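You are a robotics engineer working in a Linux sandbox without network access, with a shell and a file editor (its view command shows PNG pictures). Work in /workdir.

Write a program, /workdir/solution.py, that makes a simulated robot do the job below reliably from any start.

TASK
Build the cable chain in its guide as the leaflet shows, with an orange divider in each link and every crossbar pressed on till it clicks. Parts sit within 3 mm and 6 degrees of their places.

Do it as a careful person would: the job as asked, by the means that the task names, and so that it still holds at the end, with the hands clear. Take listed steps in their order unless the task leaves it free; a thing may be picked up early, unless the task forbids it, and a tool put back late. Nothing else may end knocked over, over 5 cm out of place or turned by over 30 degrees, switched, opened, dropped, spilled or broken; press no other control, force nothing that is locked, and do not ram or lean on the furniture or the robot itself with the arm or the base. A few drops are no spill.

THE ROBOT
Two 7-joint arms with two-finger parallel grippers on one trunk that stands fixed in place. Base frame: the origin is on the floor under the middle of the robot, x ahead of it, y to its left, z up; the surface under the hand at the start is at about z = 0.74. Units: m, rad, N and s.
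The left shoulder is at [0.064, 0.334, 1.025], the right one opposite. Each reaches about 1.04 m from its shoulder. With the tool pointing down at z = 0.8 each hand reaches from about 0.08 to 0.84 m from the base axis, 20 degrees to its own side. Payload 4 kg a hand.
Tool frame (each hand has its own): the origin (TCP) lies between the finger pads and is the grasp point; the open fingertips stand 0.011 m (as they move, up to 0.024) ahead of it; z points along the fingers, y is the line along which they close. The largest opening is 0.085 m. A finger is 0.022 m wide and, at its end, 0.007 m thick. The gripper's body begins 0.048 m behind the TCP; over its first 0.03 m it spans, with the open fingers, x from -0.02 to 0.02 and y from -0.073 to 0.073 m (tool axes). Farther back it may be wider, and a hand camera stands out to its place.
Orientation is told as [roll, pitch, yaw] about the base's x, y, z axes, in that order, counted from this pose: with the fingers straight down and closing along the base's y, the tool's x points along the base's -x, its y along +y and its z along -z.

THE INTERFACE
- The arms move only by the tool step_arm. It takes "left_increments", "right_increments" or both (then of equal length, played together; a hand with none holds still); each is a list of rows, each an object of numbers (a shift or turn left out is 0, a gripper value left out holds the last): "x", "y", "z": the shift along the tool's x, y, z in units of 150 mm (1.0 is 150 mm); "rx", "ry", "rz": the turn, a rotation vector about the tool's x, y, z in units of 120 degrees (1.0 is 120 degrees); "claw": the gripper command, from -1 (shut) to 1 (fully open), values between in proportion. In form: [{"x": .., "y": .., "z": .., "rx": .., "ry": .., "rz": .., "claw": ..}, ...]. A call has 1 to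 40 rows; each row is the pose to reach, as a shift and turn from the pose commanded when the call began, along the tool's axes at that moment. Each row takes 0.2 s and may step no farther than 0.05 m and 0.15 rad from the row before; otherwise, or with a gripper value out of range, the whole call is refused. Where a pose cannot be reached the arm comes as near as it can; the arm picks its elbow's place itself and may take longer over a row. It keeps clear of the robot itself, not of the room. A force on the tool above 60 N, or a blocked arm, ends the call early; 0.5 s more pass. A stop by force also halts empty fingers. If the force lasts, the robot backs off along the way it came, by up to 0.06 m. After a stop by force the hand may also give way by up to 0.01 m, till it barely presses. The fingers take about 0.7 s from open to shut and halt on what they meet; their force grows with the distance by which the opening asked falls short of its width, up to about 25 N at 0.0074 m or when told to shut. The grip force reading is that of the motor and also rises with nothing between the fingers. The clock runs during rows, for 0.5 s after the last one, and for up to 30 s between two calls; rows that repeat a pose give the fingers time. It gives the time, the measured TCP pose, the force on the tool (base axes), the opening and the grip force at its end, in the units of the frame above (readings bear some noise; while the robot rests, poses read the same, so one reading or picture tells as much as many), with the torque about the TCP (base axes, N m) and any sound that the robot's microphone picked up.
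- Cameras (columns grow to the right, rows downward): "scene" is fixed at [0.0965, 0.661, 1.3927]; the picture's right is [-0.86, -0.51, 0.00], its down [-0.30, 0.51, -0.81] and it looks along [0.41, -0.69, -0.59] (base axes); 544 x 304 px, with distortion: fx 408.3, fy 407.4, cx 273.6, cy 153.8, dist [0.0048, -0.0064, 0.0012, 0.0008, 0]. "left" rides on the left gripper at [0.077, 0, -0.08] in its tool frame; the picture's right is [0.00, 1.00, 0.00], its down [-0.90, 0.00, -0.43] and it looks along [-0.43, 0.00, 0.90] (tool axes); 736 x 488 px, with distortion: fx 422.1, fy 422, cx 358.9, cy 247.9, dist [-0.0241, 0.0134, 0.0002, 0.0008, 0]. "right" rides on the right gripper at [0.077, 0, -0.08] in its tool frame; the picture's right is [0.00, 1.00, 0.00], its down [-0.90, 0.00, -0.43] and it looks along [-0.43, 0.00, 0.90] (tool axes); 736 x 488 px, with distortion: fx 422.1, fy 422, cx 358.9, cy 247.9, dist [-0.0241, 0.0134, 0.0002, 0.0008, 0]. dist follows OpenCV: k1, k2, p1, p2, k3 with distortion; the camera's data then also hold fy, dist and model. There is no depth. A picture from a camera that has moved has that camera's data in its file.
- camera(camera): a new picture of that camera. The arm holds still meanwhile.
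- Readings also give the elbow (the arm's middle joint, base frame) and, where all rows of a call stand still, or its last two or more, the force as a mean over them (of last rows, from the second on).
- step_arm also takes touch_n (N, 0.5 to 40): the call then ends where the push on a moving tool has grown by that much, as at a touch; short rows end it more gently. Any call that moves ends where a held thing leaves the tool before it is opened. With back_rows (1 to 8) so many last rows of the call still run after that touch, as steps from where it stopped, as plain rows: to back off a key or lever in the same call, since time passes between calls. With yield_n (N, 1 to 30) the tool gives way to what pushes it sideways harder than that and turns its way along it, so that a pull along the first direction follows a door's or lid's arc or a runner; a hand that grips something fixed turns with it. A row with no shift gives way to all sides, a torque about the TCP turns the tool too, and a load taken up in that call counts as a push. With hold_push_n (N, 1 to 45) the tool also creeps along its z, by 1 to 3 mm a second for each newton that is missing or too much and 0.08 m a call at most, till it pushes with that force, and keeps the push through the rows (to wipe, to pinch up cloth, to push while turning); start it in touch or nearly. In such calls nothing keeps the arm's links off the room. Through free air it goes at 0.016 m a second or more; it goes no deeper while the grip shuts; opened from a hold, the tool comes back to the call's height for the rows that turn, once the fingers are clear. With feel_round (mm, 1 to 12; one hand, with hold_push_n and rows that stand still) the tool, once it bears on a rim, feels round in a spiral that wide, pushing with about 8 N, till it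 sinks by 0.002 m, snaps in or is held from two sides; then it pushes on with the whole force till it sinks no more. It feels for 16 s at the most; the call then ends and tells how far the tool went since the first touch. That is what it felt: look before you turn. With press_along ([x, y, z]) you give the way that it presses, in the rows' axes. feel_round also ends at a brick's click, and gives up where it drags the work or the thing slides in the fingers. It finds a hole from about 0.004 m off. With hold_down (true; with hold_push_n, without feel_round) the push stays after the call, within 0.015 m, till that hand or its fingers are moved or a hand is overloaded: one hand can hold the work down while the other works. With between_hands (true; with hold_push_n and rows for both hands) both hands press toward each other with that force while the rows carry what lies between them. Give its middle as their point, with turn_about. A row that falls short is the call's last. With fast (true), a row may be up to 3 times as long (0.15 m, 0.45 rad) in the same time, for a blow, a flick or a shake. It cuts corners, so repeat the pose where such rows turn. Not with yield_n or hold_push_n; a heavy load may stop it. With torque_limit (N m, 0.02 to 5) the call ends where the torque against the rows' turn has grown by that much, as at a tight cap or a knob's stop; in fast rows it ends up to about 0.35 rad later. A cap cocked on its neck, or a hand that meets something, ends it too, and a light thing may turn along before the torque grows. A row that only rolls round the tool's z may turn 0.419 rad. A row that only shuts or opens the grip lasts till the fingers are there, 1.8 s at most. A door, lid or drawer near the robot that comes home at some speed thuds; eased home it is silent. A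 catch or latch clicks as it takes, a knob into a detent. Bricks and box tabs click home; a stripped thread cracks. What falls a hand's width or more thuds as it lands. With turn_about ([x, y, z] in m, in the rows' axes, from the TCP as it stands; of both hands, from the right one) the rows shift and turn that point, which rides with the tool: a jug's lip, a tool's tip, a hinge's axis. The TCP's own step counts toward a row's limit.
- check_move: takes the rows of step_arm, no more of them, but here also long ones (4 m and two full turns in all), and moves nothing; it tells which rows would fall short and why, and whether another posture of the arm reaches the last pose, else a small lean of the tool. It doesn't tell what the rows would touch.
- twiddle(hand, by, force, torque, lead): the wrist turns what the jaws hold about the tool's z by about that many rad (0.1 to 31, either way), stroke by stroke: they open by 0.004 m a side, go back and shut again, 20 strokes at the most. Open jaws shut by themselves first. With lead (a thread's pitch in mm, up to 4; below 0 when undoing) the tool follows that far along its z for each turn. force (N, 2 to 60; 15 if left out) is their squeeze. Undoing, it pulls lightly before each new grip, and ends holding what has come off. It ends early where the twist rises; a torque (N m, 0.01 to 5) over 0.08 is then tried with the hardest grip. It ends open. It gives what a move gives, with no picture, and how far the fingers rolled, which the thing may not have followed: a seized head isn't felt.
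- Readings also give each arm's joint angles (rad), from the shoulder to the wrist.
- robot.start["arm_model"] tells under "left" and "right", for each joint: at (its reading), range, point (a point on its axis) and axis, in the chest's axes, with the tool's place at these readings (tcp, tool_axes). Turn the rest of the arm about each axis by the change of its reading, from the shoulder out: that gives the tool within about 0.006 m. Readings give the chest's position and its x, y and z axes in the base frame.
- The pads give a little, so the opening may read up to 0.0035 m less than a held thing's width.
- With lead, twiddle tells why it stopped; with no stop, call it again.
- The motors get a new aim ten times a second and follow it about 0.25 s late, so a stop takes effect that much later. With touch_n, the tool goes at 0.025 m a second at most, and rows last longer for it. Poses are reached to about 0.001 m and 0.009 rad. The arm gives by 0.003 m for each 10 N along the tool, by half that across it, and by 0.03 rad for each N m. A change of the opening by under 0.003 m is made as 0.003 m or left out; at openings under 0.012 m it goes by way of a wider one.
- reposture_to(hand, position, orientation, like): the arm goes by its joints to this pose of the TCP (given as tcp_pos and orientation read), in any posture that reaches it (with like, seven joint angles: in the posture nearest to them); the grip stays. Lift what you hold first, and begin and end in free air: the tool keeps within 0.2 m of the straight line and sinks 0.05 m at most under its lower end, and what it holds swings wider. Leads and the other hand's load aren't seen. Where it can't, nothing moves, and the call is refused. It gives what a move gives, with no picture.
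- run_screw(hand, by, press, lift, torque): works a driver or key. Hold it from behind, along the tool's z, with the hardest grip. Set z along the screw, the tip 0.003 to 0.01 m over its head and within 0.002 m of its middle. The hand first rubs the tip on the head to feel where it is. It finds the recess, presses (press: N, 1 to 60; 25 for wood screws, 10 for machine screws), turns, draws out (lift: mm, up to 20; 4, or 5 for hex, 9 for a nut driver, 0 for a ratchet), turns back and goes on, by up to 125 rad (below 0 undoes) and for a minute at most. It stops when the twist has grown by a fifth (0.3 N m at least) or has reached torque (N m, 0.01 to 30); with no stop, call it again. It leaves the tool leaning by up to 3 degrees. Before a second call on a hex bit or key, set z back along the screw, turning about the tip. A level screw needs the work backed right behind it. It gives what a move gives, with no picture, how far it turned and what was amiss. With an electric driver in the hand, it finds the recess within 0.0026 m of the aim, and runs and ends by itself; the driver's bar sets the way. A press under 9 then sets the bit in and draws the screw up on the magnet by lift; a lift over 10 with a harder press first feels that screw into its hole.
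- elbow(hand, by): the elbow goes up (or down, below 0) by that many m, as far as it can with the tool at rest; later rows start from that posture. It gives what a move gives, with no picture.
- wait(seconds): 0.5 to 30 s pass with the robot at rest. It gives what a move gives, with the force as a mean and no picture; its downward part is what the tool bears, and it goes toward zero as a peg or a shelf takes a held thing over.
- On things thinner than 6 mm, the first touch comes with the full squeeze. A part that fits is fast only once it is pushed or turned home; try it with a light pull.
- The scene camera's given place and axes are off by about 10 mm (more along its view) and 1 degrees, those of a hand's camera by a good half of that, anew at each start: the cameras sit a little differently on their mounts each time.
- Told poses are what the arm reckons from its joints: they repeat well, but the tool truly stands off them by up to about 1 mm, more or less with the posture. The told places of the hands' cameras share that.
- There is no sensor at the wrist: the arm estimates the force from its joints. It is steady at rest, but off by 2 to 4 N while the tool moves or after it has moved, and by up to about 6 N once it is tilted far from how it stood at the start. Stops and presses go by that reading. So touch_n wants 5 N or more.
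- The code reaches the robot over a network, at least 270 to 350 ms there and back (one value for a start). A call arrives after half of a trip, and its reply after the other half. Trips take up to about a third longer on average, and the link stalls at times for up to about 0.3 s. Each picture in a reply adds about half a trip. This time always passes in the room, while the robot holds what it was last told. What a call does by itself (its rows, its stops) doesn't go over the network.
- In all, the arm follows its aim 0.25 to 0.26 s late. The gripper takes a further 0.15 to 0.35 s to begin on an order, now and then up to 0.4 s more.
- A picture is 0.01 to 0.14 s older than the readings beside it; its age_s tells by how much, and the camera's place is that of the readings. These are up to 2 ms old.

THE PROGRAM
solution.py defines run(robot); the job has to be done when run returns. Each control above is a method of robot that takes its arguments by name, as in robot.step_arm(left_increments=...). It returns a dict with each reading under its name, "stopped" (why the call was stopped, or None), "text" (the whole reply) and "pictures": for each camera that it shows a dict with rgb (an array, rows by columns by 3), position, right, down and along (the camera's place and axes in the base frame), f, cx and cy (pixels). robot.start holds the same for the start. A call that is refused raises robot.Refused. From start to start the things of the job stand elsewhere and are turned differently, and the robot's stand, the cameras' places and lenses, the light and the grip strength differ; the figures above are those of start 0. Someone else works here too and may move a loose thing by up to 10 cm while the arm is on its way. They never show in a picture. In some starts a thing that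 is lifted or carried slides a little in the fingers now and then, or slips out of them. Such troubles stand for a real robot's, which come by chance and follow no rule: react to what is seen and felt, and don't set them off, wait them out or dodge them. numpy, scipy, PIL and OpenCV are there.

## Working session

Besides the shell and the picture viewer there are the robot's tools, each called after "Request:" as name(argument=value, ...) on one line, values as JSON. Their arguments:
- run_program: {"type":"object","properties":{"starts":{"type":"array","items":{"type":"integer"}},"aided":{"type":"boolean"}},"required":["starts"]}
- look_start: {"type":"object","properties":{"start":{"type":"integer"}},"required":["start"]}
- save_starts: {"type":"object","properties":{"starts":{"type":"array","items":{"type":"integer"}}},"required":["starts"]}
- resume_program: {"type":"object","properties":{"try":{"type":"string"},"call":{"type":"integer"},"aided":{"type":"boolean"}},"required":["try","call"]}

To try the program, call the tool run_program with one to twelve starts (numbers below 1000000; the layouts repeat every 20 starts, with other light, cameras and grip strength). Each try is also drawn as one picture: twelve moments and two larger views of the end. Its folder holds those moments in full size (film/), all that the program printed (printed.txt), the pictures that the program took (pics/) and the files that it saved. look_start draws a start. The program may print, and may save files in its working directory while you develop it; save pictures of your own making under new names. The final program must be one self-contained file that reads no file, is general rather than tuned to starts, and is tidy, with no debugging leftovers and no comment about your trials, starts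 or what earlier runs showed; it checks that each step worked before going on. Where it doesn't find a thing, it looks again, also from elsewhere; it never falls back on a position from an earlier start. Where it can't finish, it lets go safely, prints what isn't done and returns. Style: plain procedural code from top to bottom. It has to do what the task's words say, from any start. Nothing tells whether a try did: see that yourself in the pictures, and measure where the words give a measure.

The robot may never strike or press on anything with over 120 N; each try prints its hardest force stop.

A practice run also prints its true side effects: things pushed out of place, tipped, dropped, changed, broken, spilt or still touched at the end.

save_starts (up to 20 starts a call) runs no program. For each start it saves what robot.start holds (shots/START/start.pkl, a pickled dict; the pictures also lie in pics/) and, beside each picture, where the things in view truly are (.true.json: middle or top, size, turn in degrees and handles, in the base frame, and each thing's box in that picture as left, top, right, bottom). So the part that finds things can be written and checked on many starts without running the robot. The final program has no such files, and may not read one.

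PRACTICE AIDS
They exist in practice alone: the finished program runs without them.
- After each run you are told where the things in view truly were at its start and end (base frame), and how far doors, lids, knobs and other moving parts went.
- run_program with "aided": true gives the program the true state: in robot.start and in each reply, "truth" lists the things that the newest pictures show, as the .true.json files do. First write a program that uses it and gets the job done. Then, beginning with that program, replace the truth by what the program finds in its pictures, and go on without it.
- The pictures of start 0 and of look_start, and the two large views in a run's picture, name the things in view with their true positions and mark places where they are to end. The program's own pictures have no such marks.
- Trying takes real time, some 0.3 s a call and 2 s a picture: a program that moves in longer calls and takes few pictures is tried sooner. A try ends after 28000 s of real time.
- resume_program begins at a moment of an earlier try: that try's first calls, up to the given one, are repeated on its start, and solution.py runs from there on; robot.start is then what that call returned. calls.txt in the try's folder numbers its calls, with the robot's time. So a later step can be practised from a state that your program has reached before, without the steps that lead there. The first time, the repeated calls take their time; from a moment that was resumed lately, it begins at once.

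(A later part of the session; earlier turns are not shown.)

```bash
cd /workdir && cat src/c_see.py
```

```text
# ---------------------------------------------------------------- pictures

def make_view(picture, opening, mount):
    """A picture with its camera, its colours relative to the table's and its edge field."""
    told = np.eye(4)
    axes = np.array([picture["right"], picture["down"], picture["along"]]).T
    told[:3, :3] = Rotation.from_matrix(axes).as_matrix()
    told[:3, 3] = picture["position"]
    view = {key: picture[key] for key in ("f", "fy", "cx", "cy", "dist")}
    view.update(tool=told @ inv(MOUNT), camera=told @ inv(MOUNT) @ mount)
    view["fingers"] = faces_of([box(*b) for b in 1000 * gripper_boxes(opening)[:6]])
    rgb = cv2.GaussianBlur(np.asarray(picture["rgb"], np.float32), (0, 0), 0.6)
    few = rgb[::4, ::4].reshape(-1, 3)
    green = (few[:, 1] + 20) / (few[:, 0] + few[:, 2] + 40)
    view["colour"] = rgb / np.maximum(np.median(few[green > np.percentile(green, 80)], axis=0), 5)
    view["image"] = np.sqrt(view["colour"] + 0.05).astype(np.float32)
    view["edges"] = edge_field(view["image"])
    view["clear"] = np.ones(rgb.shape[:2], np.float32)
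    for b in gripper_boxes(opening)[:6]:
        corners = to_pixels(view, place(inv(mount), np.array(box(*b))))
        cv2.fillConvexPoly(view["clear"], cv2.convexHull(corners.astype(np.int32)), 0)
    view["clear"] = cv2.erode(view["clear"], np.ones((11, 11)))
    return view


def edge_field(image):
    """Per pixel, the edge's strength (0 to 1) times cos and sin of twice its normal's angle."""
    gx = cv2.Sobel(image, cv2.CV_32F, 1, 0, scale=1 / 8)
    gy = cv2.Sobel(image, cv2.CV_32F, 0, 1, scale=1 / 8)
    xx, yy, xy = (gx * gx).sum(-1), (gy * gy).sum(-1), (gx * gy).sum(-1)
    return np.dstack([xx - yy, 2 * xy]) / (xx + yy + EDGE ** 2)[..., None]


def to_pixels(view, Q):
    z = np.maximum(Q[..., 2], 1e-3)
    x, y = Q[..., 0] / z, Q[..., 1] / z
    k1, k2, p1, p2, k3 = view["dist"]
    r = np.minimum(x * x + y * y, 2)
    gain = 1 + r * (k1 + r * (k2 + r * k3))
    return np.stack([view["f"] * (x * gain + 2 * p1 * x * y + p2 * (r + 2 * x * x)) + view["cx"],
                     view["fy"] * (y * gain + p1 * (r + 2 * y * y) + 2 * p2 * x * y) + view["cy"]], -1)


def in_picture(view, uv, rim=5):
    return ((uv > rim) & (uv < np.array(view["image"].shape[1::-1]) - 1 - rim)).all(-1)


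def sample(image, uv, how=cv2.INTER_LINEAR):
    return cv2.remap(image, uv.astype(np.float32), None, how, borderMode=cv2.BORDER_REPLICATE)


def hidden(faces, eye, points, grow=-3e-5):
    """Which points lie behind one of the solids as seen from the eye."""
    out = np.zeros(len(points), bool)
    for F in faces:
        rate = (points - eye) @ F[:, :3].T
        share = (grow - F[:, :3] @ eye - F[:, 3]) / np.where(np.abs(rate) < 1e-12, 1e-12, rate)
        out |= np.where(rate < 0, share, 0).max(1) < np.where(rate >= 0, share, 1).min(1).clip(None, 1)
    return out


def in_sight(view, item, points, others):
    """Indices of the item's points that the picture shows."""
    eye, world = view["camera"][:3, 3], place(item["pose"], points)
    shown = np.flatnonzero(in_picture(view, to_pixels(view, place(inv(view["camera"]), world))))
    screens = [(item["shape"]["faces"], item["pose"], -3e-5)]
    if item["kind"] != "pads":
        screens.append((view["fingers"], view["tool"], 5e-4))
    screens += [(o["shape"]["faces"], o["pose"], -3e-5) for o in others if o is not item
                and apart(o["pose"], item["pose"])[0] < o["shape"]["radius"] + item["shape"]["radius"] + 0.04]
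    for faces, pose, grow in screens:
        if len(shown):
            back = inv(pose)
            shown = shown[~hidden(faces, place(back, eye), place(back, world[shown]), grow)]
    return shown


def outline(view, item, others):
    """Points and directions of the item's edges in the picture, a few pixels apart."""
    shape, local = item["shape"], inv(view["camera"]) @ item["pose"]
    stride = max(1, int(3.5 * norm(local[:3, 3]) / view["f"] / shape["step"] + 0.5))
    points, ways = shape["points"][::stride], shape["ways"][::stride]
    rays = points - inv(local)[:3, 3]
    sideways = np.abs((rays * ways).sum(1)) < 0.96 * norm(rays, axis=1)
    points, ways = points[sideways], ways[sideways]
    shown = in_sight(view, item, points, others)
    return points[shown], ways[shown]


def project(view, poses, points, ways):
    """Pixels and unit normals of edge points, for one pose or a stack of them."""
    local = inv(view["camera"]) @ poses
    turned = np.swapaxes(local[..., :3, :3], -1, -2)
    Q = points @ turned + local[..., None, :3, 3]
    uv = to_pixels(view, Q)
    along = to_pixels(view, Q + 1e-3 * ways @ turned) - uv
    return uv, along[..., ::-1] * [1, -1] / (norm(along, axis=-1, keepdims=True) + 1e-9)


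def edge_scores(views, item, poses, others=(), blur=0.7):
    """For each pose, how well the pictures' edges bear the item out, and how many points tell."""
    total, count = np.zeros(len(poses)), 0
    for view in views:
        points, ways = outline(view, item, others)
        if len(points) >= 8:
            uv, n = project(view, poses, points, ways)
            field = sample(cv2.GaussianBlur(view["edges"], (0, 0), blur), uv)
            agree = field[..., 0] * (n[..., 0] ** 2 - n[..., 1] ** 2) + field[..., 1] * 2 * n[..., 0] * n[..., 1]
            total += (agree * in_picture(view, uv, 0)).sum(1)
            count += len(points)
    return total / max(count, 1), count


def nearest_edges(view, uv, normals, reach):
    """Offsets along the normals to the likeliest edge within reach (pixels), and weights for them."""
    steps = np.arange(-reach - 1, reach + 1.01, 0.25)
    line = uv[:, None] + steps[:, None] * normals[:, None]
    along = (normals[:, ::-1] * [1, -1])[:, None]
    profile = sum(sample(view["image"], line + k * along, cv2.INTER_CUBIC) for k in (-1.5, 0, 1.5)) / 3
    slope, steps = norm(profile[:, 4:] - profile[:, :-4], axis=-1), steps[3:-3]
    before, peak, after = slope[:, :-2], slope[:, 1:-1], slope[:, 2:]
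    merit = ((peak >= before) & (peak > after)) * np.sqrt(peak) * np.exp(-0.5 * (steps / (0.6 * reach)) ** 2)
    best = np.arange(len(uv)), merit.argmax(1)
    bend = np.minimum(before[best] - 2 * peak[best] + after[best], -1e-9)
    offsets = steps[best[1]] + 0.125 * np.clip((before[best] - after[best]) / bend, -1, 1)
    return offsets, np.clip(peak[best] / EDGE - 0.4, 0, 1) * (merit[best] > 0)


def fit(views, item, slack, others=(), reaches=(4, 3, 2, 2)):
    """Moves the item on to its edges; slack is the doubt in its pose, along and about its own axes."""
    first, prior = item["pose"], np.diag(1 / np.array(slack) ** 2)
    seen = [(view, *outline(view, item, others)) for view in views]
    for reach in np.repeat(reaches, 2):
        off = inv(first) @ item["pose"]
        H, g = prior.copy(), -prior @ np.r_[off[:3, 3], turn_of(off)]
        for view, points, ways in seen:
            if len(points) >= 8:
                uv, normals = project(view, item["pose"], points, ways)
                misfit, weights = nearest_edges(view, uv, normals, reach)
                weights = weights / (1 + (misfit / (0.3 * reach)) ** 2)
                local = inv(view["camera"]) @ item["pose"]
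                Q = place(local, points)
                slopes = np.c_[normals, -(normals * Q[:, :2]).sum(1) / Q[:, 2]] * view["f"] / Q[:, 2:]
                slopes = np.c_[slopes @ local[:3, :3], np.cross(points, slopes @ local[:3, :3])]
                H += (slopes.T * weights) @ slopes
                g += (slopes.T * weights) @ misfit
        change = np.linalg.solve(H, g)
        item["pose"] = item["pose"] @ frame(change[:3], change[3:])


def pose_grid(*spans):
    """Small poses on a grid; each span is (axis 0 to 5, half width, step)."""
    axes = [np.arange(-round(half / step), round(half / step) + 1) * step for _, half, step in spans]
    values = np.zeros((int(np.prod([len(a) for a in axes])), 6))
    values[:, [span[0] for span in spans]] = np.stack(np.meshgrid(*axes), -1).reshape(len(values), -1)
    poses = np.tile(np.eye(4), (len(values), 1, 1))
    poses[:, :3, :3] = Rotation.from_rotvec(values[:, 3:]).as_matrix()
    poses[:, :3, 3] = values[:, :3]
    return poses


def search(views, item, spans, blur, others=()):
    """Moves the item to the pose of a grid round it that the edges bear out best."""
    poses = item["pose"] @ pose_grid(*spans)
    item["pose"] = poses[edge_scores(views, item, poses, others, blur)[0].argmax()]


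def support(views, item, others=()):
    """How well the pictures show the item where it is thought to be, from 0 to 1."""
    score, count = edge_scores(views, item, item["pose"][None], others)
    return score[0] * min(1.0, count / 30)


def true_mount(views):
    """Where the camera truly sits in the tool frame, told by the open finger pads in its pictures."""
    views = [dict(view, camera=MOUNT, tool=np.eye(4)) for view in views]
    pads = thing("pads", np.eye(4))
    search(views[:3], pads, [(0, 0.018, 0.002), (1, 0.014, 0.002), (2, 0.028, 0.002)], 5)
    search(views[:3], pads, [(axis, 0.0024, 0.0004) for axis in range(3)], 1.5)
    fit(views, pads, [0.01] * 6, reaches=(5, 4, 3, 3))
    return inv(pads["pose"]) @ MOUNT


# ---------------------------------------------------------------- finding things

# kind: yaws to try (from, to, step, in degrees) and the least support that counts
FINDING = {"guide": (-135, -45, 1, 0.4), "leaflet": (-135, -45, 1, 0.45), "rack": (0, 180, 1.5, 0.33),
           "link": (0, 360, 4, 0.34), "end bracket": (0, 360, 4, 0.38), "crossbar": (0, 180, 5, 0.48)}


def map_points(z):
    x, y = np.meshgrid(np.arange(*MAP_X, CELL), np.arange(*MAP_Y, CELL))
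    return np.dstack([x, y, np.full_like(x, TABLE + z)])


def laid_out(view, z):
    """Pixels of the map's points at a height over the table, and which of them the picture shows."""
    uv = to_pixels(view, place(inv(view["camera"]), map_points(z)))
    return uv, in_picture(view, uv) & (sample(view["clear"], uv) > 0.99)


def edge_maps(views):
    """For each of some heights, the spectrum of the mean edge field of the pictures laid out on that plane."""
    maps = []
    for z in LAYERS:
        total, count = 0, 0.3
        for view in views:
            uv, shown = laid_out(view, z)
            fine = edge_field(sample(view["image"], cv2.resize(uv, None, fx=2, fy=2)))
            total = total + cv2.resize(fine, shown.shape[::-1], interpolation=cv2.INTER_AREA) * shown[..., None]
            count = count + shown
        maps.append(fft.fft2(((total[..., 0] + 1j * total[..., 1]) / count).astype(np.complex64)))
    return maps


def guesses(maps, kind, yaws, count, nearest):
    """The poses on the table, beyond x = nearest, at which the kind's level edges match the maps best."""
    shape = SHAPES[kind]
    points, ways = shape["points"], shape["ways"]
    eyes = [np.array([np.cos(a), np.sin(a), 2.0]) for a in np.arange(8) * np.pi / 4 + 0.3]
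    weights = np.mean([~hidden(shape["faces"], eye, points) for eye in eyes], axis=0) * (np.abs(ways[:, 2]) < 0.1)
    middle = (shape["low"] + shape["high"]) / 2 * [1, 1, 0]
    spots = (points - middle) @ [1, 1j, 0] / CELL
    normals = -(ways @ [1, 1j, 0]) ** 2 * weights
    best, best_yaw = np.zeros(maps[0].shape), np.zeros(maps[0].shape)
    for yaw in yaws:
        turned, spectrum = spots * np.exp(1j * yaw), 0
        for z, layer in zip(LAYERS, maps):
            near = np.abs(points[:, 2] - z) < 0.004
            if near.any():
                stamp = np.zeros(layer.shape, np.complex64)
                where = np.rint(turned.imag[near]).astype(int), np.rint(turned.real[near]).astype(int)
                np.add.at(stamp, where, normals[near] * np.exp(2j * yaw))
                spectrum = spectrum + layer * fft.fft2(stamp).conj()
        score = fft.ifft2(spectrum).real
        best_yaw[score > best] = yaw
        best = np.maximum(best, score)
    best[:, np.arange(*MAP_X, CELL) < nearest] = 0
    peaks = np.argwhere(best == cv2.dilate(best, np.ones((5, 5))))
    peaks = peaks[np.argsort(-best[tuple(peaks.T)])[:count]]
    return [flat(MAP_X[0] + CELL * j, MAP_Y[0] + CELL * i, TABLE, best_yaw[i, j]) @ frame(-middle)
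            for i, j in peaks]


def looks_right(views, item, others=()):
    """Whether the item's surface has the colour of its kind in the pictures."""
    skin = item["shape"]["skin"][::len(item["shape"]["skin"]) // 300 + 1]
    found = [np.ones((1, 3))]
    for view in views:
        points = place(inv(view["camera"]) @ item["pose"], skin[in_sight(view, item, skin, others)])
        if len(points):
            found.append(sample(view["colour"], to_pixels(view, points)[None])[0])
    red, green, blue = np.median(np.vstack(found), axis=0)
    return {"link": green < 0.75 and red < 1.5 * green, "crossbar": green > 0.6 and blue > 1.19 * green,
            "end bracket": red < 1.4 * green, "rack": red > 1.35 * green, "divider": red > 1.6 * green,
            "guide": green > 1, "leaflet": green > 1}[item["kind"]]


def overlap(one, other):
    """Whether two things would take up the same room."""
    if apart(one["pose"], other["pose"])[0] > one["shape"]["radius"] + other["shape"]["radius"]:
        return False
    for a, b in ((one, other), (other, one)):
        local = place(inv(b["pose"]) @ a["pose"], a["shape"]["skin"])
        if ((local > b["shape"]["low"] + 0.002) & (local < b["shape"]["high"] - 0.002)).all(1).mean() > 0.15:
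            return True
    return False


def find(views, maps, kind, count, known, nearest):
    """Up to so many things of a kind that stand on the table, clear of the known ones."""
    first, last, step, least = FINDING[kind]
    rated = []
    for pose in guesses(maps, kind, np.radians(np.arange(first, last, step)), 2 * count + 8, nearest):
        item = thing(kind, pose)
        if not any(overlap(item, other) for other in known):
            if kind == "leaflet":
                search(views, item, [(0, 0.024, 0.004), (1, 0.01, 0.002), (5, 0.02, 0.01)], 1.5)
            fit(views, item, ON_TABLE, known, reaches=(4, 3, 2))
            if looks_right(views, item, known):
                rated.append((support(views, item, known), item))
    found = []
    for score, item in sorted(rated, key=lambda pair: -pair[0]):
        if score > least and len(found) < count and not any(overlap(item, other) for other in found):
            found.append(item)
    return found


def table_bounds(views):
    """The table's near edge (x) and the wall that ends it on the right (y), from where its green ends."""
    green, count = 0, 0
    for view in views:
        uv, shown = laid_out(view, 0)
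        colour = sample(cv2.blur(view["colour"], (3, 3)), uv)
        green = green + shown * (colour[..., 0] + colour[..., 2] < 2.22 * colour[..., 1])
        count = count + shown
    table = green > 0.5 * count
    x, y = np.arange(*MAP_X, CELL), np.arange(*MAP_Y, CELL)
    near = x[np.argmax(table[np.abs(y) < 0.35].mean(0) > 0.5)]
    rows = table[:, (x > near) & (x < near + 0.3)].mean(1) > 0.5
    return near, y[np.argmax(rows)]
```

```bash
cd /workdir && cat src/d_arm.py src/e_move.py src/f_plan.py
```

```text
# ---------------------------------------------------------------- arm model

def read_arm(start, hand):
    model = start["arm_model"][hand]
    chest = np.eye(4)
    chest[:3, :3] = np.array(start["chest axes"]).T
    chest[:3, 3] = start["chest position"]
    tool = np.eye(4)
    tool[:3, :3] = Rotation.from_matrix(np.array(model["tool_axes"]).T).as_matrix()
    tool[:3, 3] = model["tcp"]
    axes = np.array(model["axis"]) @ chest[:3, :3].T
    return {"at": np.array(model["at"]), "range": np.array(model["range"]),
            "axes": axes / norm(axes, axis=1)[:, None],
            "points": place(chest, np.array(model["point"])), "tool": chest @ tool}


def forward(arm, joints):
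    """Tool pose, Jacobian and joint places for the given joint angles."""
    R, t = np.eye(3), np.zeros(3)
    axes, points = np.empty((7, 3)), np.empty((7, 3))
    for i, angle in enumerate(joints - arm["at"]):
        axes[i] = R @ arm["axes"][i]
        points[i] = R @ arm["points"][i] + t
        R = R @ cv2.Rodrigues(arm["axes"][i] * angle)[0]
        t = points[i] - R @ arm["points"][i]
    T = np.eye(4)
    T[:3] = R @ arm["tool"][:3]
    T[:3, 3] += t
    return T, np.vstack([np.cross(axes, T[:3, 3] - points).T, axes.T]), points


def solve_joints(arm, joints, goal):
    """Nearest joint angles that put the tool at a close-by goal, or None."""
    for _ in range(6):
        T, J, _ = forward(arm, joints)
        error = np.r_[goal[:3, 3] - T[:3, 3], cv2.Rodrigues(goal[:3, :3] @ T[:3, :3].T)[0].ravel()]
        if norm(error) < 5e-4:
            return joints
        joints = joints + J.T @ np.linalg.solve(J @ J.T + 1e-6 * np.eye(6), error)
    return None


def swivelled(arm, joints, by):
    """The posture with the same tool pose and the elbow swung so far round the shoulder-wrist line."""
    goal, _, points = forward(arm, joints)
    line = (points[5] - points[1]) / norm(points[5] - points[1])
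    count = int(abs(by) / 0.04) + 1
    for _ in range(count):
        _, J, points = forward(arm, joints)
        free = np.linalg.svd(J)[2][-1]
        side = np.cross(line, points[3] - points[1])
        rate = (forward(arm, joints + 1e-3 * free)[2][3] - points[3]) @ side / (side @ side) / 1e-3
        joints = solve_joints(arm, joints + free * by / count / rate, goal)
        if joints is None:
            return None
    return joints


# ---------------------------------------------------------------- moving

class Trouble(Exception):
    """A step did not go as planned."""


def reading(cell, hand, name):
    return cell["reply"][f"{hand}_{name}"]


def joints_of(cell, hand):
    return np.array(reading(cell, hand, "joint angles"))


def measured(cell, hand):
    T = np.eye(4)
    T[:3, :3] = Rotation.from_euler("xyz", reading(cell, hand, "orientation")).as_matrix()
    T[:3, 3] = reading(cell, hand, "tcp_pos")
    return T @ TOOL_DOWN


def send(cell, hand, poses, opening=None, **options):
    """Plays the poses as rows and keeps track of the pose that the arm is left aiming at."""
    begin = cell["aim"][hand]
    rows = []
    for T in poses:
        local = inv(begin) @ T
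        values = np.r_[local[:3, 3] / 0.15, turn_of(local) / np.radians(120)]
        rows.append(dict(zip(("x", "y", "z", "rx", "ry", "rz"), values.tolist())))
        if opening is not None:
            rows[-1]["claw"] = 2 * opening / WIDEST - 1
    cell["reply"] = cell["robot"].step_arm(**{f"{hand}_increments": rows}, **options)
    now, aim = measured(cell, hand), poses[-1].copy()
    if cell["reply"]["stopped"]:
        line = aim[:3, 3] - begin[:3, 3]
        share = (now[:3, 3] - begin[:3, 3]) @ line / max(line @ line, 1e-12)
        aim[:3, 3] = begin[:3, 3] + line * np.clip(share, 0, 1)
    distance, angle = apart(aim, now)
    cell["aim"][hand] = now if distance > 0.004 or angle > 0.03 else aim
    return cell["reply"]["stopped"]


def travel(cell, hand, poses, opening=None):
    """Follows poses through free air."""
    for first in range(0, len(poses), 18):
        piece = poses[first:first + 18]
        if first + 18 >= len(poses):
            piece = piece + piece[-1:]
        stopped = send(cell, hand, piece, opening)
        if stopped:
            raise Trouble(f"the {hand} arm was stopped: {stopped}")
    if apart(measured(cell, hand), poses[-1])[0] > 0.006:
        raise Trouble(f"the {hand} arm fell short")


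def set_posture(cell, hand, goal, joints):
    orientation = Rotation.from_matrix((goal @ TOOL_DOWN)[:3, :3]).as_euler("xyz")
    cell["reply"] = cell["robot"].reposture_to(hand=hand, position=goal[:3, 3].tolist(),
                                               orientation=orientation.tolist(), like=joints.tolist())
    cell["aim"][hand] = measured(cell, hand) if cell["reply"]["stopped"] else goal


# ---------------------------------------------------------------- planning

HOME = {"left": tool_at(0.50, 0.32, 1.10, 2.6), "right": tool_at(0.50, -0.30, 1.10, 2.6)}
PARK = {"left": tool_at(0.42, 0.42, 1.10, 2.6), "right": tool_at(0.38, -0.31, 1.10, 2.6)}
POSTURE = {"left": [0, 0.3, 0, 1.3, 0, 1.5, 0.5], "right": [0.3, 0.32, 0.35, 1.33, -0.1, 1.53, -0.5]}
SWIVELS = {"left": (0, 0.4, -0.4), "right": (0, -0.35, -0.7, 0.3)}
ARM_ROOM = np.array([0.09, 0.09, 0.09, 0.09, 0.08, 0.075, 0.07, 0.07, 0.055, 0.05, 0, 0])
REACH = 0.722
HOVER = 0.065
LIFT = 0.055

# kind: the points (x, z) that the pads' middle line may pass through, the least height of the fingertips,
# and for each way to close (turn from the part's y) the width to hold and the opening to come with
GRIPS = {"link": ([(-0.004, 0.024), (-0.014, 0.024)], 0.013, [(0, 0.058, 0.068)]),
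         "end bracket": ([(-0.008, 0.024)], 0.013, [(0, 0.058, 0.068)]),
         "divider": ([(0, 0.022)], 0.012, [(0, 0.004, 0.02)]),
         "crossbar": ([(0, 0.012)], 0.0045, [(0, 0.058, 0.068), (np.pi / 2, 0.018, 0.03)])}


def grasps(kind):
    """Ways to hold a part: tool poses in its frame, upright or leaning about the closing axis."""
    points, lowest, ways = GRIPS[kind]
    found = []
    for (rank, (x, z)), (turn, width, opening), flip, lean in product(
            enumerate(points), ways, (0, np.pi), np.radians(np.arange(-42, 43, 7))):
        depth = (z - lowest - 0.011 * abs(np.sin(lean))) / np.cos(lean)
        pose = tool_at(x, 0, z, turn + flip, lean) @ frame((0, 0, depth - tip_ahead(width)))
        found.append({"pose": pose, "width": width, "opening": opening, "builds": turn == 0,
                      "cost": 3 * lean ** 2 + 0.4 * max(lean, 0) + 0.1 * rank})
    return found


def skeleton(points, tool):
    """Points along the arm, from the shoulder to the TCP."""
    knots = np.array([points[1], points[3], points[5], tool[:3, 3]])
    share = np.array([0.25, 0.5, 0.75, 1])[:, None]
    return np.vstack([a + (b - a) * share for a, b in zip(knots, knots[1:])])


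def gaps(boxes, pose, cloud):
    """For each box in the pose's frame, its distance to the nearest of the points."""
    local = place(inv(pose), cloud)
    local = local[(np.abs(local) < 0.21).all(1)][:, None]
    outside = np.maximum(boxes[:, 0::2] - local, local - boxes[:, 1::2]).clip(0)
    return np.sqrt((outside ** 2).sum(-1).min(0, initial=1.0))


def surroundings(cell, hand, but=None):
    """What a hand has to keep clear of: the things on the table, the leaflet, the wall, the other arm."""
    clouds = {"low": [np.zeros((1, 3))], "leaflet": [np.zeros((1, 3))]}
    for item in cell["things"]:
        if item is not but:
            clouds["leaflet" if item["kind"] == "leaflet" else "low"].append(
                place(item["pose"], item["shape"]["skin"]))
    room = {name: np.vstack(parts) for name, parts in clouds.items()}
    other = HANDS[1 - HANDS.index(hand)]
    tool, _, points = forward(cell["arms"][other], cell["parked"][other])
    room.update(arm=cell["arms"][hand], tree=cKDTree(room["leaflet"]), other=skeleton(points, tool),
                wall=cell["wall"], guide=next((t["pose"][0, 3] for t in cell["things"]), 0.6))
    return room


def hand_clear(room, tool, opening, held=None, fingers=True):
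    """Whether the gripper, and what it holds (shape, pose in the tool frame), touch nothing at this pose."""
    boxes = gripper_boxes(opening)
    corners = place(tool, boxes[:, CORNERS])
    need = np.array([0.002] * 4 + [0.004] * 2 + [0.008] * 3)
    if (corners[..., 1].min(1) < room["wall"] + 2 * need).any() or corners[..., 2].min() < TABLE + 0.002:
        return False
    if (gaps(boxes, tool, room["leaflet"]) < need + 0.008).any():
        return False
    if held:
        bounds = np.c_[held[0]["low"], held[0]["high"]].reshape(1, 6)
        if (place(tool @ held[1], bounds[0, CORNERS])[:, 1].min() < room["wall"] + 0.004
                or gaps(bounds, tool @ held[1], room["leaflet"])[0] < 0.008):
            return False
    low = corners[..., 2].min(1) < TABLE + 0.052
    low[:4] &= fingers
    return not low.any() or (gaps(boxes[low], tool, room["low"]) > need[low]).all()


def follow(room, joints, poses, opening, held=None, fingers=True):
    """The joint angles after these poses, or None if the arm cannot follow them or would touch something."""
    arm = room["arm"]
    for tool in poses:
        joints = solve_joints(arm, joints, tool)
        if joints is None or joints[3] < 0.3 or abs(joints[5]) < 0.25:
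            return None
        if (joints < arm["range"][:, 0] + 0.08).any() or (joints > arm["range"][:, 1] - 0.08).any():
            return None
        bones = skeleton(forward(arm, joints)[2], tool)
        if ((bones[:, 1] - ARM_ROOM < room["wall"]).any() or (room["tree"].query(bones)[0] < ARM_ROOM).any()
                or norm(bones[:, None] - room["other"], axis=-1).min() < 0.17
                or not hand_clear(room, tool, opening, held, fingers)):
            return None
    return joints


def route(room, joints, start, end, opening, held=None):
    """Free poses from start to end, straight or by way of the table's open middle, and the joints there."""
    def moved(T, x, y, z):
        return frame((x, y, z) - T[:3, 3]) @ T

    x, z = min(room["guide"] - 0.03, 0.55), (start[2, 3] + end[2, 3]) / 2
    ways = [[]]
    for y in np.clip([end[1, 3], start[1, 3], (start[1, 3] + end[1, 3]) / 2], -0.25, 0.25):
        middle = [moved(start, x, y, z), moved(end, x, y, z)]
        ways += [middle, [moved(start, min(x, start[0, 3]), *start[1:3, 3])] + middle
                 + [moved(end, min(x, end[0, 3]), *end[1:3, 3])]]
    for way, long_way in product(ways, (False, True)):
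        knots = [start] + way + [end]
        turning = len(way) // 2
        poses = [T for k in range(len(knots) - 1)
                 for T in swing(knots[k], knots[k + 1], long_way and k == turning)]
        reached = follow(room, joints, poses, opening, held)
        if reached is not None:
            return poses, reached
    return None, None


def stretch(arm, tool):
    """Distance from the shoulder to the wrist for a tool pose."""
    return norm(place(tool @ inv(arm["tool"]), arm["points"][5]) - arm["points"][1])


def hover_over(tool):
    return tool @ frame((0, 0, HOVER / tool[2, 2]))


def rehearse(cell, room, hand, part, grasp, goal):
    """Plays a whole pick and place on the arm model; gives the posture to begin in and the routes, or None."""
    pick, put = part["pose"] @ grasp["pose"], goal @ grasp["pose"]
    hover, lifted = hover_over(pick), raised(pick, TABLE + LIFT - part["pose"][2, 3])
    above = raised(put, TABLE + LIFT - goal[2, 3])
    opening, width, held = grasp["opening"], grasp["width"], (part["shape"], inv(grasp["pose"]))
    for posture in cell["postures"][hand]:
        approach, joints = route(room, posture, HOME[hand], hover, opening)
        if joints is not None:
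            joints = follow(room, joints, swing(hover, pick) + swing(pick, lifted), opening)
        if joints is not None:
            carry, joints = route(room, joints, lifted, above, width, held)
        if joints is not None and follow(room, joints, swing(above, put), opening, fingers=False) is not None:
            if route(room, joints, above, PARK[hand], opening)[0]:
                return {"hand": hand, "part": part, "grasp": grasp, "goal": goal, "posture": posture,
                        "approach": approach, "lifted": lifted, "carry": carry}
    return None


def plan(cell, part, goals, building):
    """The easiest way to bring a part to one of the goals, or None."""
    options = []
    for hand in HANDS:
        room = surroundings(cell, hand, but=part)
        for grasp in grasps(part["kind"]):
            pick = part["pose"] @ grasp["pose"]
            far = max(stretch(room["arm"], T) for T in (pick, raised(pick, LIFT), hover_over(pick)))
            if far > REACH or building and not grasp["builds"]:
                continue
            if not all(hand_clear(room, T, grasp["opening"]) for T in between(hover_over(pick), pick, 0.02, 1)):
                continue
            for goal in goals:
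                put = goal @ grasp["pose"]
                farthest = max(far, stretch(room["arm"], put), stretch(room["arm"], raised(put, LIFT)))
                if farthest < REACH and hand_clear(room, put, grasp["opening"], fingers=not building):
                    cost = grasp["cost"] + 12 * max(farthest - 0.67, 0) + farthest + 0.02 * apart(pick, put)[1]
                    options.append((cost, len(options), room, hand, grasp, goal))
    for _, _, room, hand, grasp, goal in sorted(options)[:24]:
        found = rehearse(cell, room, hand, part, grasp, goal)
        if found:
            return found
    return None


def free_spots(cell, part, goal):
    """Poses on the open table, within easy reach of both hands, where the part could be set down."""
    room = surroundings(cell, "left", but=part)
    tree = cKDTree(room["low"][:, :2])
    spots = [(x, y) for x in np.arange(cell["edge"] + 0.07, room["guide"], 0.02) for y in np.arange(-0.2, 0.2, 0.02)
             if tree.query((x, y))[0] > part["shape"]["radius"] + 0.015]
    spots.sort(key=lambda spot: abs(spot[0] - 0.5) + 0.5 * abs(spot[1] - 0.5 * goal[1, 3]))
    chosen = []
    for spot in spots:
        if len(chosen) < 3 and all(norm(np.subtract(spot, other)) > 0.09 for other in chosen):
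            chosen.append(spot)
    return [flat(x, y, TABLE, yaw) for x, y in chosen for yaw in np.arange(8) * np.pi / 4]


def plan_step(cell, parts, goals):
    """A plan that builds in one of the parts, else one that sets a part down where it can be taken better."""
    for part in parts:
        found = plan(cell, part, goals, True)
        if found:
            return dict(found, building=True)
    for part in parts:
        found = plan(cell, part, free_spots(cell, part, goals[0]), False)
        if found:
            return dict(found, building=False)
    return None


def slot_pose(guide, kind, number):
    """Where a part belongs; links, dividers and crossbars are numbered from 1 at the fixed bracket."""
    x, z = {"link": (56 * number - 28, 4), "end bracket": (302, 4),
            "divider": (56 * number, 8), "crossbar": (56 * number, 29)}[kind]
    return guide @ frame((x / 1000, 0, z / 1000))


def new_cell(start):
    cell = {"reply": start, "things": [], "wall": -0.47, "edge": 0.2, "mounts": {},
            "arms": {hand: read_arm(start, hand) for hand in HANDS}, "postures": {}, "parked": {}}
    for hand, arm in cell["arms"].items():
        joints = solve_joints(arm, np.array(POSTURE[hand]), HOME[hand])
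        cell["postures"][hand] = [swivelled(arm, joints, by) for by in SWIVELS[hand]]
        for tool in swing(HOME[hand], PARK[hand]):
            joints = solve_joints(arm, joints, tool)
        cell["parked"][hand] = joints
    return cell
```

```bash
cd /workdir && cat lib.py t2.py t4.py x_survey.py; cat tr.py
```

```text
import glob,pickle,time,json,sys
exec(''.join(open(f).read() for f in sorted(glob.glob('/workdir/src/[a-y]*.py'))))
from PIL import Image
np.set_printoptions(precision=3,suppress=True,linewidth=200)
STARTS=[1,17,20,22,23,25,27,30,34,35,36,39]
def survey_data(s):
    return pickle.load(open(glob.glob(f'/workdir/runs/00[89]_start{s}/survey.pkl')[0],'rb'))
def survey_views(s):
    import os
    D=survey_data(s); f=f'/workdir/v/mount{s}.pkl'
    if not os.path.exists(f): pickle.dump({h:true_mount([make_view(v['pic'],0.085,MOUNT) for v in D if v['hand']==h]) for h in HANDS},open(f,'wb'))
    m=pickle.load(open(f,'rb'))
    return [make_view(v['pic'],0.085,m[v['hand']]) for v in D]
def truth_of(s):
    T={}
    L=[t for c in ('scene','left','right') for t in json.load(open(f'/workdir/shots/{s%20}/pics/000_{c}.true.json'))['things']]
    try: L+=[t for v in survey_data(s) for t in v['truth']]
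    except Exception: pass
    N={'chain link':'link','end bracket':'end bracket','crossbar':'crossbar','divider rest':'rack','divider':'divider','chain leaflet':'leaflet'}
    for t in L:
        if t['name'] in N: T[(N[t['name']],tuple(np.round(t['centre'][:2],2)))]=t
    out=[]
    for k,t in T.items():
        P=flat(t['centre'][0],t['centre'][1],0.748 if k[0]=='divider' else 0.74,np.radians(t['yaw']))
        if k[0]=='leaflet': P=P@frame((0,-0.0965,0))
        if not any(o['kind']==k[0] and apart(o['pose'],P)[0]<0.005 for o in out): out.append(thing(k[0],P))
    return out
def draw(view,items,crop=None,sc=1,others=None,col=(255,255,0),size=None):
    im=(255*np.clip(view['colour']*[0.35,0.5,0.38],0,1)**0.8).astype(np.uint8)
    pts=[project(view,it['pose'],*outline(view,it,items if others is None else others))[0] for it in items]
    if crop is None: crop=(0,0,im.shape[1],im.shape[0])
    if isinstance(crop,int):
        A=np.vstack(pts); crop=(max(0,int(A[:,0].min())-crop),max(0,int(A[:,1].min())-crop),int(A[:,0].max())+crop,int(A[:,1].max())+crop)
    im=im[crop[1]:crop[3],crop[0]:crop[2]]
    if size: sc=size/max(im.shape[:2])
    im=cv2.resize(im,None,fx=sc,fy=sc,interpolation=cv2.INTER_CUBIC)
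    for uv in pts:
        for u,v in (uv-crop[:2]+0.5)*sc-0.5: cv2.circle(im,(int(round(u*16)),int(round(v*16))),12,col,-1,cv2.LINE_AA,4)
    return im[::-1,::-1]
def sheet(ims,cols,out='/workdir/v/a.png'):
    w=max(i.shape[1] for i in ims);h=max(i.shape[0] for i in ims)
    W=np.zeros((h*((len(ims)+cols-1)//cols),w*cols,3),np.uint8)
    for k,i in enumerate(ims): W[(k//cols)*h:(k//cols)*h+i.shape[0],(k%cols)*w:(k%cols)*w+i.shape[1]]=i if i.ndim==3 else i[...,None]
    Image.fromarray(W).save(out)
from lib import *
W={}
for s in STARTS:
  V=survey_views(s);T=truth_of(s);t2=time.time()
  maps=edge_maps(V); K=[];b=table_bounds(V)
  for kind,n in (('guide',1),('leaflet',1),('rack',1),('link',5),('end bracket',1),('crossbar',5)): K+=find(V,maps,kind,n,K,K[0]['pose'][0,3]+0.1 if kind=='leaflet' else b[0])
  e=[min(apart(t['pose'],k['pose'])[0] for k in K if k['kind']==t['kind']) for t in T if t['kind']!='divider']
  print(s,round(time.time()-t2),len(K),'err',np.round(1000*max(e),1),np.round(b,3),'min part y',min(t['pose'][1,3] for t in T),'leaflet',K[1]['pose'][:2,3],round(support(V,K[1]),2))
  W[s]=([(k['kind'],k['pose']) for k in K],b)
pickle.dump(W,open('worlds.pkl','wb'))
from lib import *
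W=pickle.load(open('worlds.pkl','rb'))
for s in (list(map(int,sys.argv[1:])) or STARTS):
    cell=new_cell(pickle.load(open(f'shots/{s%20}/start.pkl','rb')))
    cell['things']=[thing(k,P) for k,P in W[s][0]]; cell['edge'],cell['wall']=W[s][1]
    rack=cell['things'][2]['pose']; cell['things']+=[thing('divider',rack@frame((0,0.042*k,0.008))) for k in range(-2,3)]
    out='';t0=time.time()
    for kind,n in [('link',k) for k in range(1,6)]+[('end bracket',1)]+[(a,k) for a in('divider','crossbar') for k in range(1,6)]:
        G=slot_pose(cell['things'][0]['pose'],kind,n); goals=[G]+([G@flat(0,0,0,np.pi)] if kind in('divider','crossbar') else [])
        for tr in range(3):
            parts=sorted([t for t in cell['things'] if t['kind']==kind and not t['built']],key=lambda t:-t['pose'][1,3])
            p=plan_step(cell,parts,goals)
            if not p: out+=f' {kind[0]}{n}:NONE{[t["pose"][:2,3].round(2).tolist() for t in parts]}'; break
            g=p['grasp']['pose']; lean=np.degrees(np.arcsin(-g[2,0]*-1))
            out+=f' {kind[0]}{n}:{p["hand"][0].upper()}{lean:.0f}'+('' if p['building'] else '(stage)')
            p['part']['pose']=p['goal']; p['part']['built']=p['building']
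            if p['building']: break
    print(s,round(time.time()-t0),out,flush=True)

import pickle
HOME={'left':tool_at(0.50,0.32,1.10,2.6),'right':tool_at(0.50,-0.30,1.10,2.6)}
PARK={'left':tool_at(0.42,0.42,1.10,2.6),'right':tool_at(0.38,-0.30,1.10,2.6)}
SEED={'left':[0,0.3,0,1.3,0,1.5,0.5],'right':[0.3,0.32,0.35,1.33,-0.1,1.53,-0.5]}
V={'left':[(0.54,0.28,270,0),(0.56,0.08,270,0),(0.54,-0.02,90,0),(0.46,0.02,5,0),(0.60,0.0,0,28),(0.54,0.18,70,0)],'right':[(0.42,-0.30,25,0),(0.62,-0.30,25,0),(0.58,-0.26,90,0),(0.60,-0.30,270,0)]}
def run(robot):
    cell={'robot':robot,'reply':robot.start,'aim':{}}
    for h in HANDS: cell['aim'][h]=measured(cell,h)
    arms={h:read_arm(robot.start,h) for h in HANDS}
    out=[];dev=[]
    def shot(h):
        r=robot.camera(camera=h); p=r['pictures'][h]
        out.append(dict(hand=h,pic=p,tool=measured(cell,h),aim=cell['aim'][h],opening=reading(cell,h,'opening'),truth=r.get('truth')))
        dev.append((measured(cell,h)-cell['aim'][h])[:3,3]*1000)
    def go(h,G):
        for lw in (False,True):
            P=swing(cell['aim'][h],G,lw); q=joints_of(cell,h); ok=True
            for T in P:
                q=solve_joints(arms[h],q,T)
                if q is None or abs(q[6])>3.0: ok=False;break
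            if ok or lw: break
        travel(cell,h,P)
    for h in ('right','left'):
        T=cell['aim'][h].copy(); T[:3,3]=HOME[h][:3,3]-[0,0.1*(h=='left'),0]
        travel(cell,h,swing(cell['aim'][h],T))
        set_posture(cell,h,HOME[h],solve_joints(arms[h],np.array(SEED[h]),HOME[h]))
        if h=='right': go(h,PARK[h])
    for h in HANDS:
        if h=='right': set_posture(cell,h,HOME[h],solve_joints(arms[h],np.array(SEED[h]),HOME[h]))
        if h=='right': shot(h)
        for x,y,a,l in V[h]:
            go(h,tool_at(x,y,1.08,np.radians(a),np.radians(l))); shot(h)
        go(h,PARK[h])
    pickle.dump(out,open('survey.pkl','wb'))
    dev=np.array(dev); print(cell['reply']['time_s'],dev[:6].mean(0).round(1),dev[6:].mean(0).round(1),dev.std(0).round(1))
import json,pickle
for s in range(20):
    T={}
    for c in ('scene','left','right'):
        for t in json.load(open(f'shots/{s}/pics/000_{c}.true.json'))['things']:
            T[(t['name'],tuple(t['centre']))]=t
    st=pickle.load(open(f'shots/{s}/start.pkl','rb'))
    print(s,'L',st['left_tcp_pos'],st['left_orientation'],'R',st['right_tcp_pos'],st['right_orientation'],st['chest position'])
    for n in sorted(set(k[0] for k in T)):
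        L=[(t['centre'][0],t['centre'][1],int(t['yaw'])) for k,t in T.items() if k[0]==n]
        zs=set((t['centre'][2],t['tilt'],tuple(t['size'])) for k,t in T.items() if k[0]==n)
        if n=='divider': L=[min(L),max(L)]
        print('   ',n,L,zs if s<2 or len(zs)>1 else [z[0] for z in zs])
```

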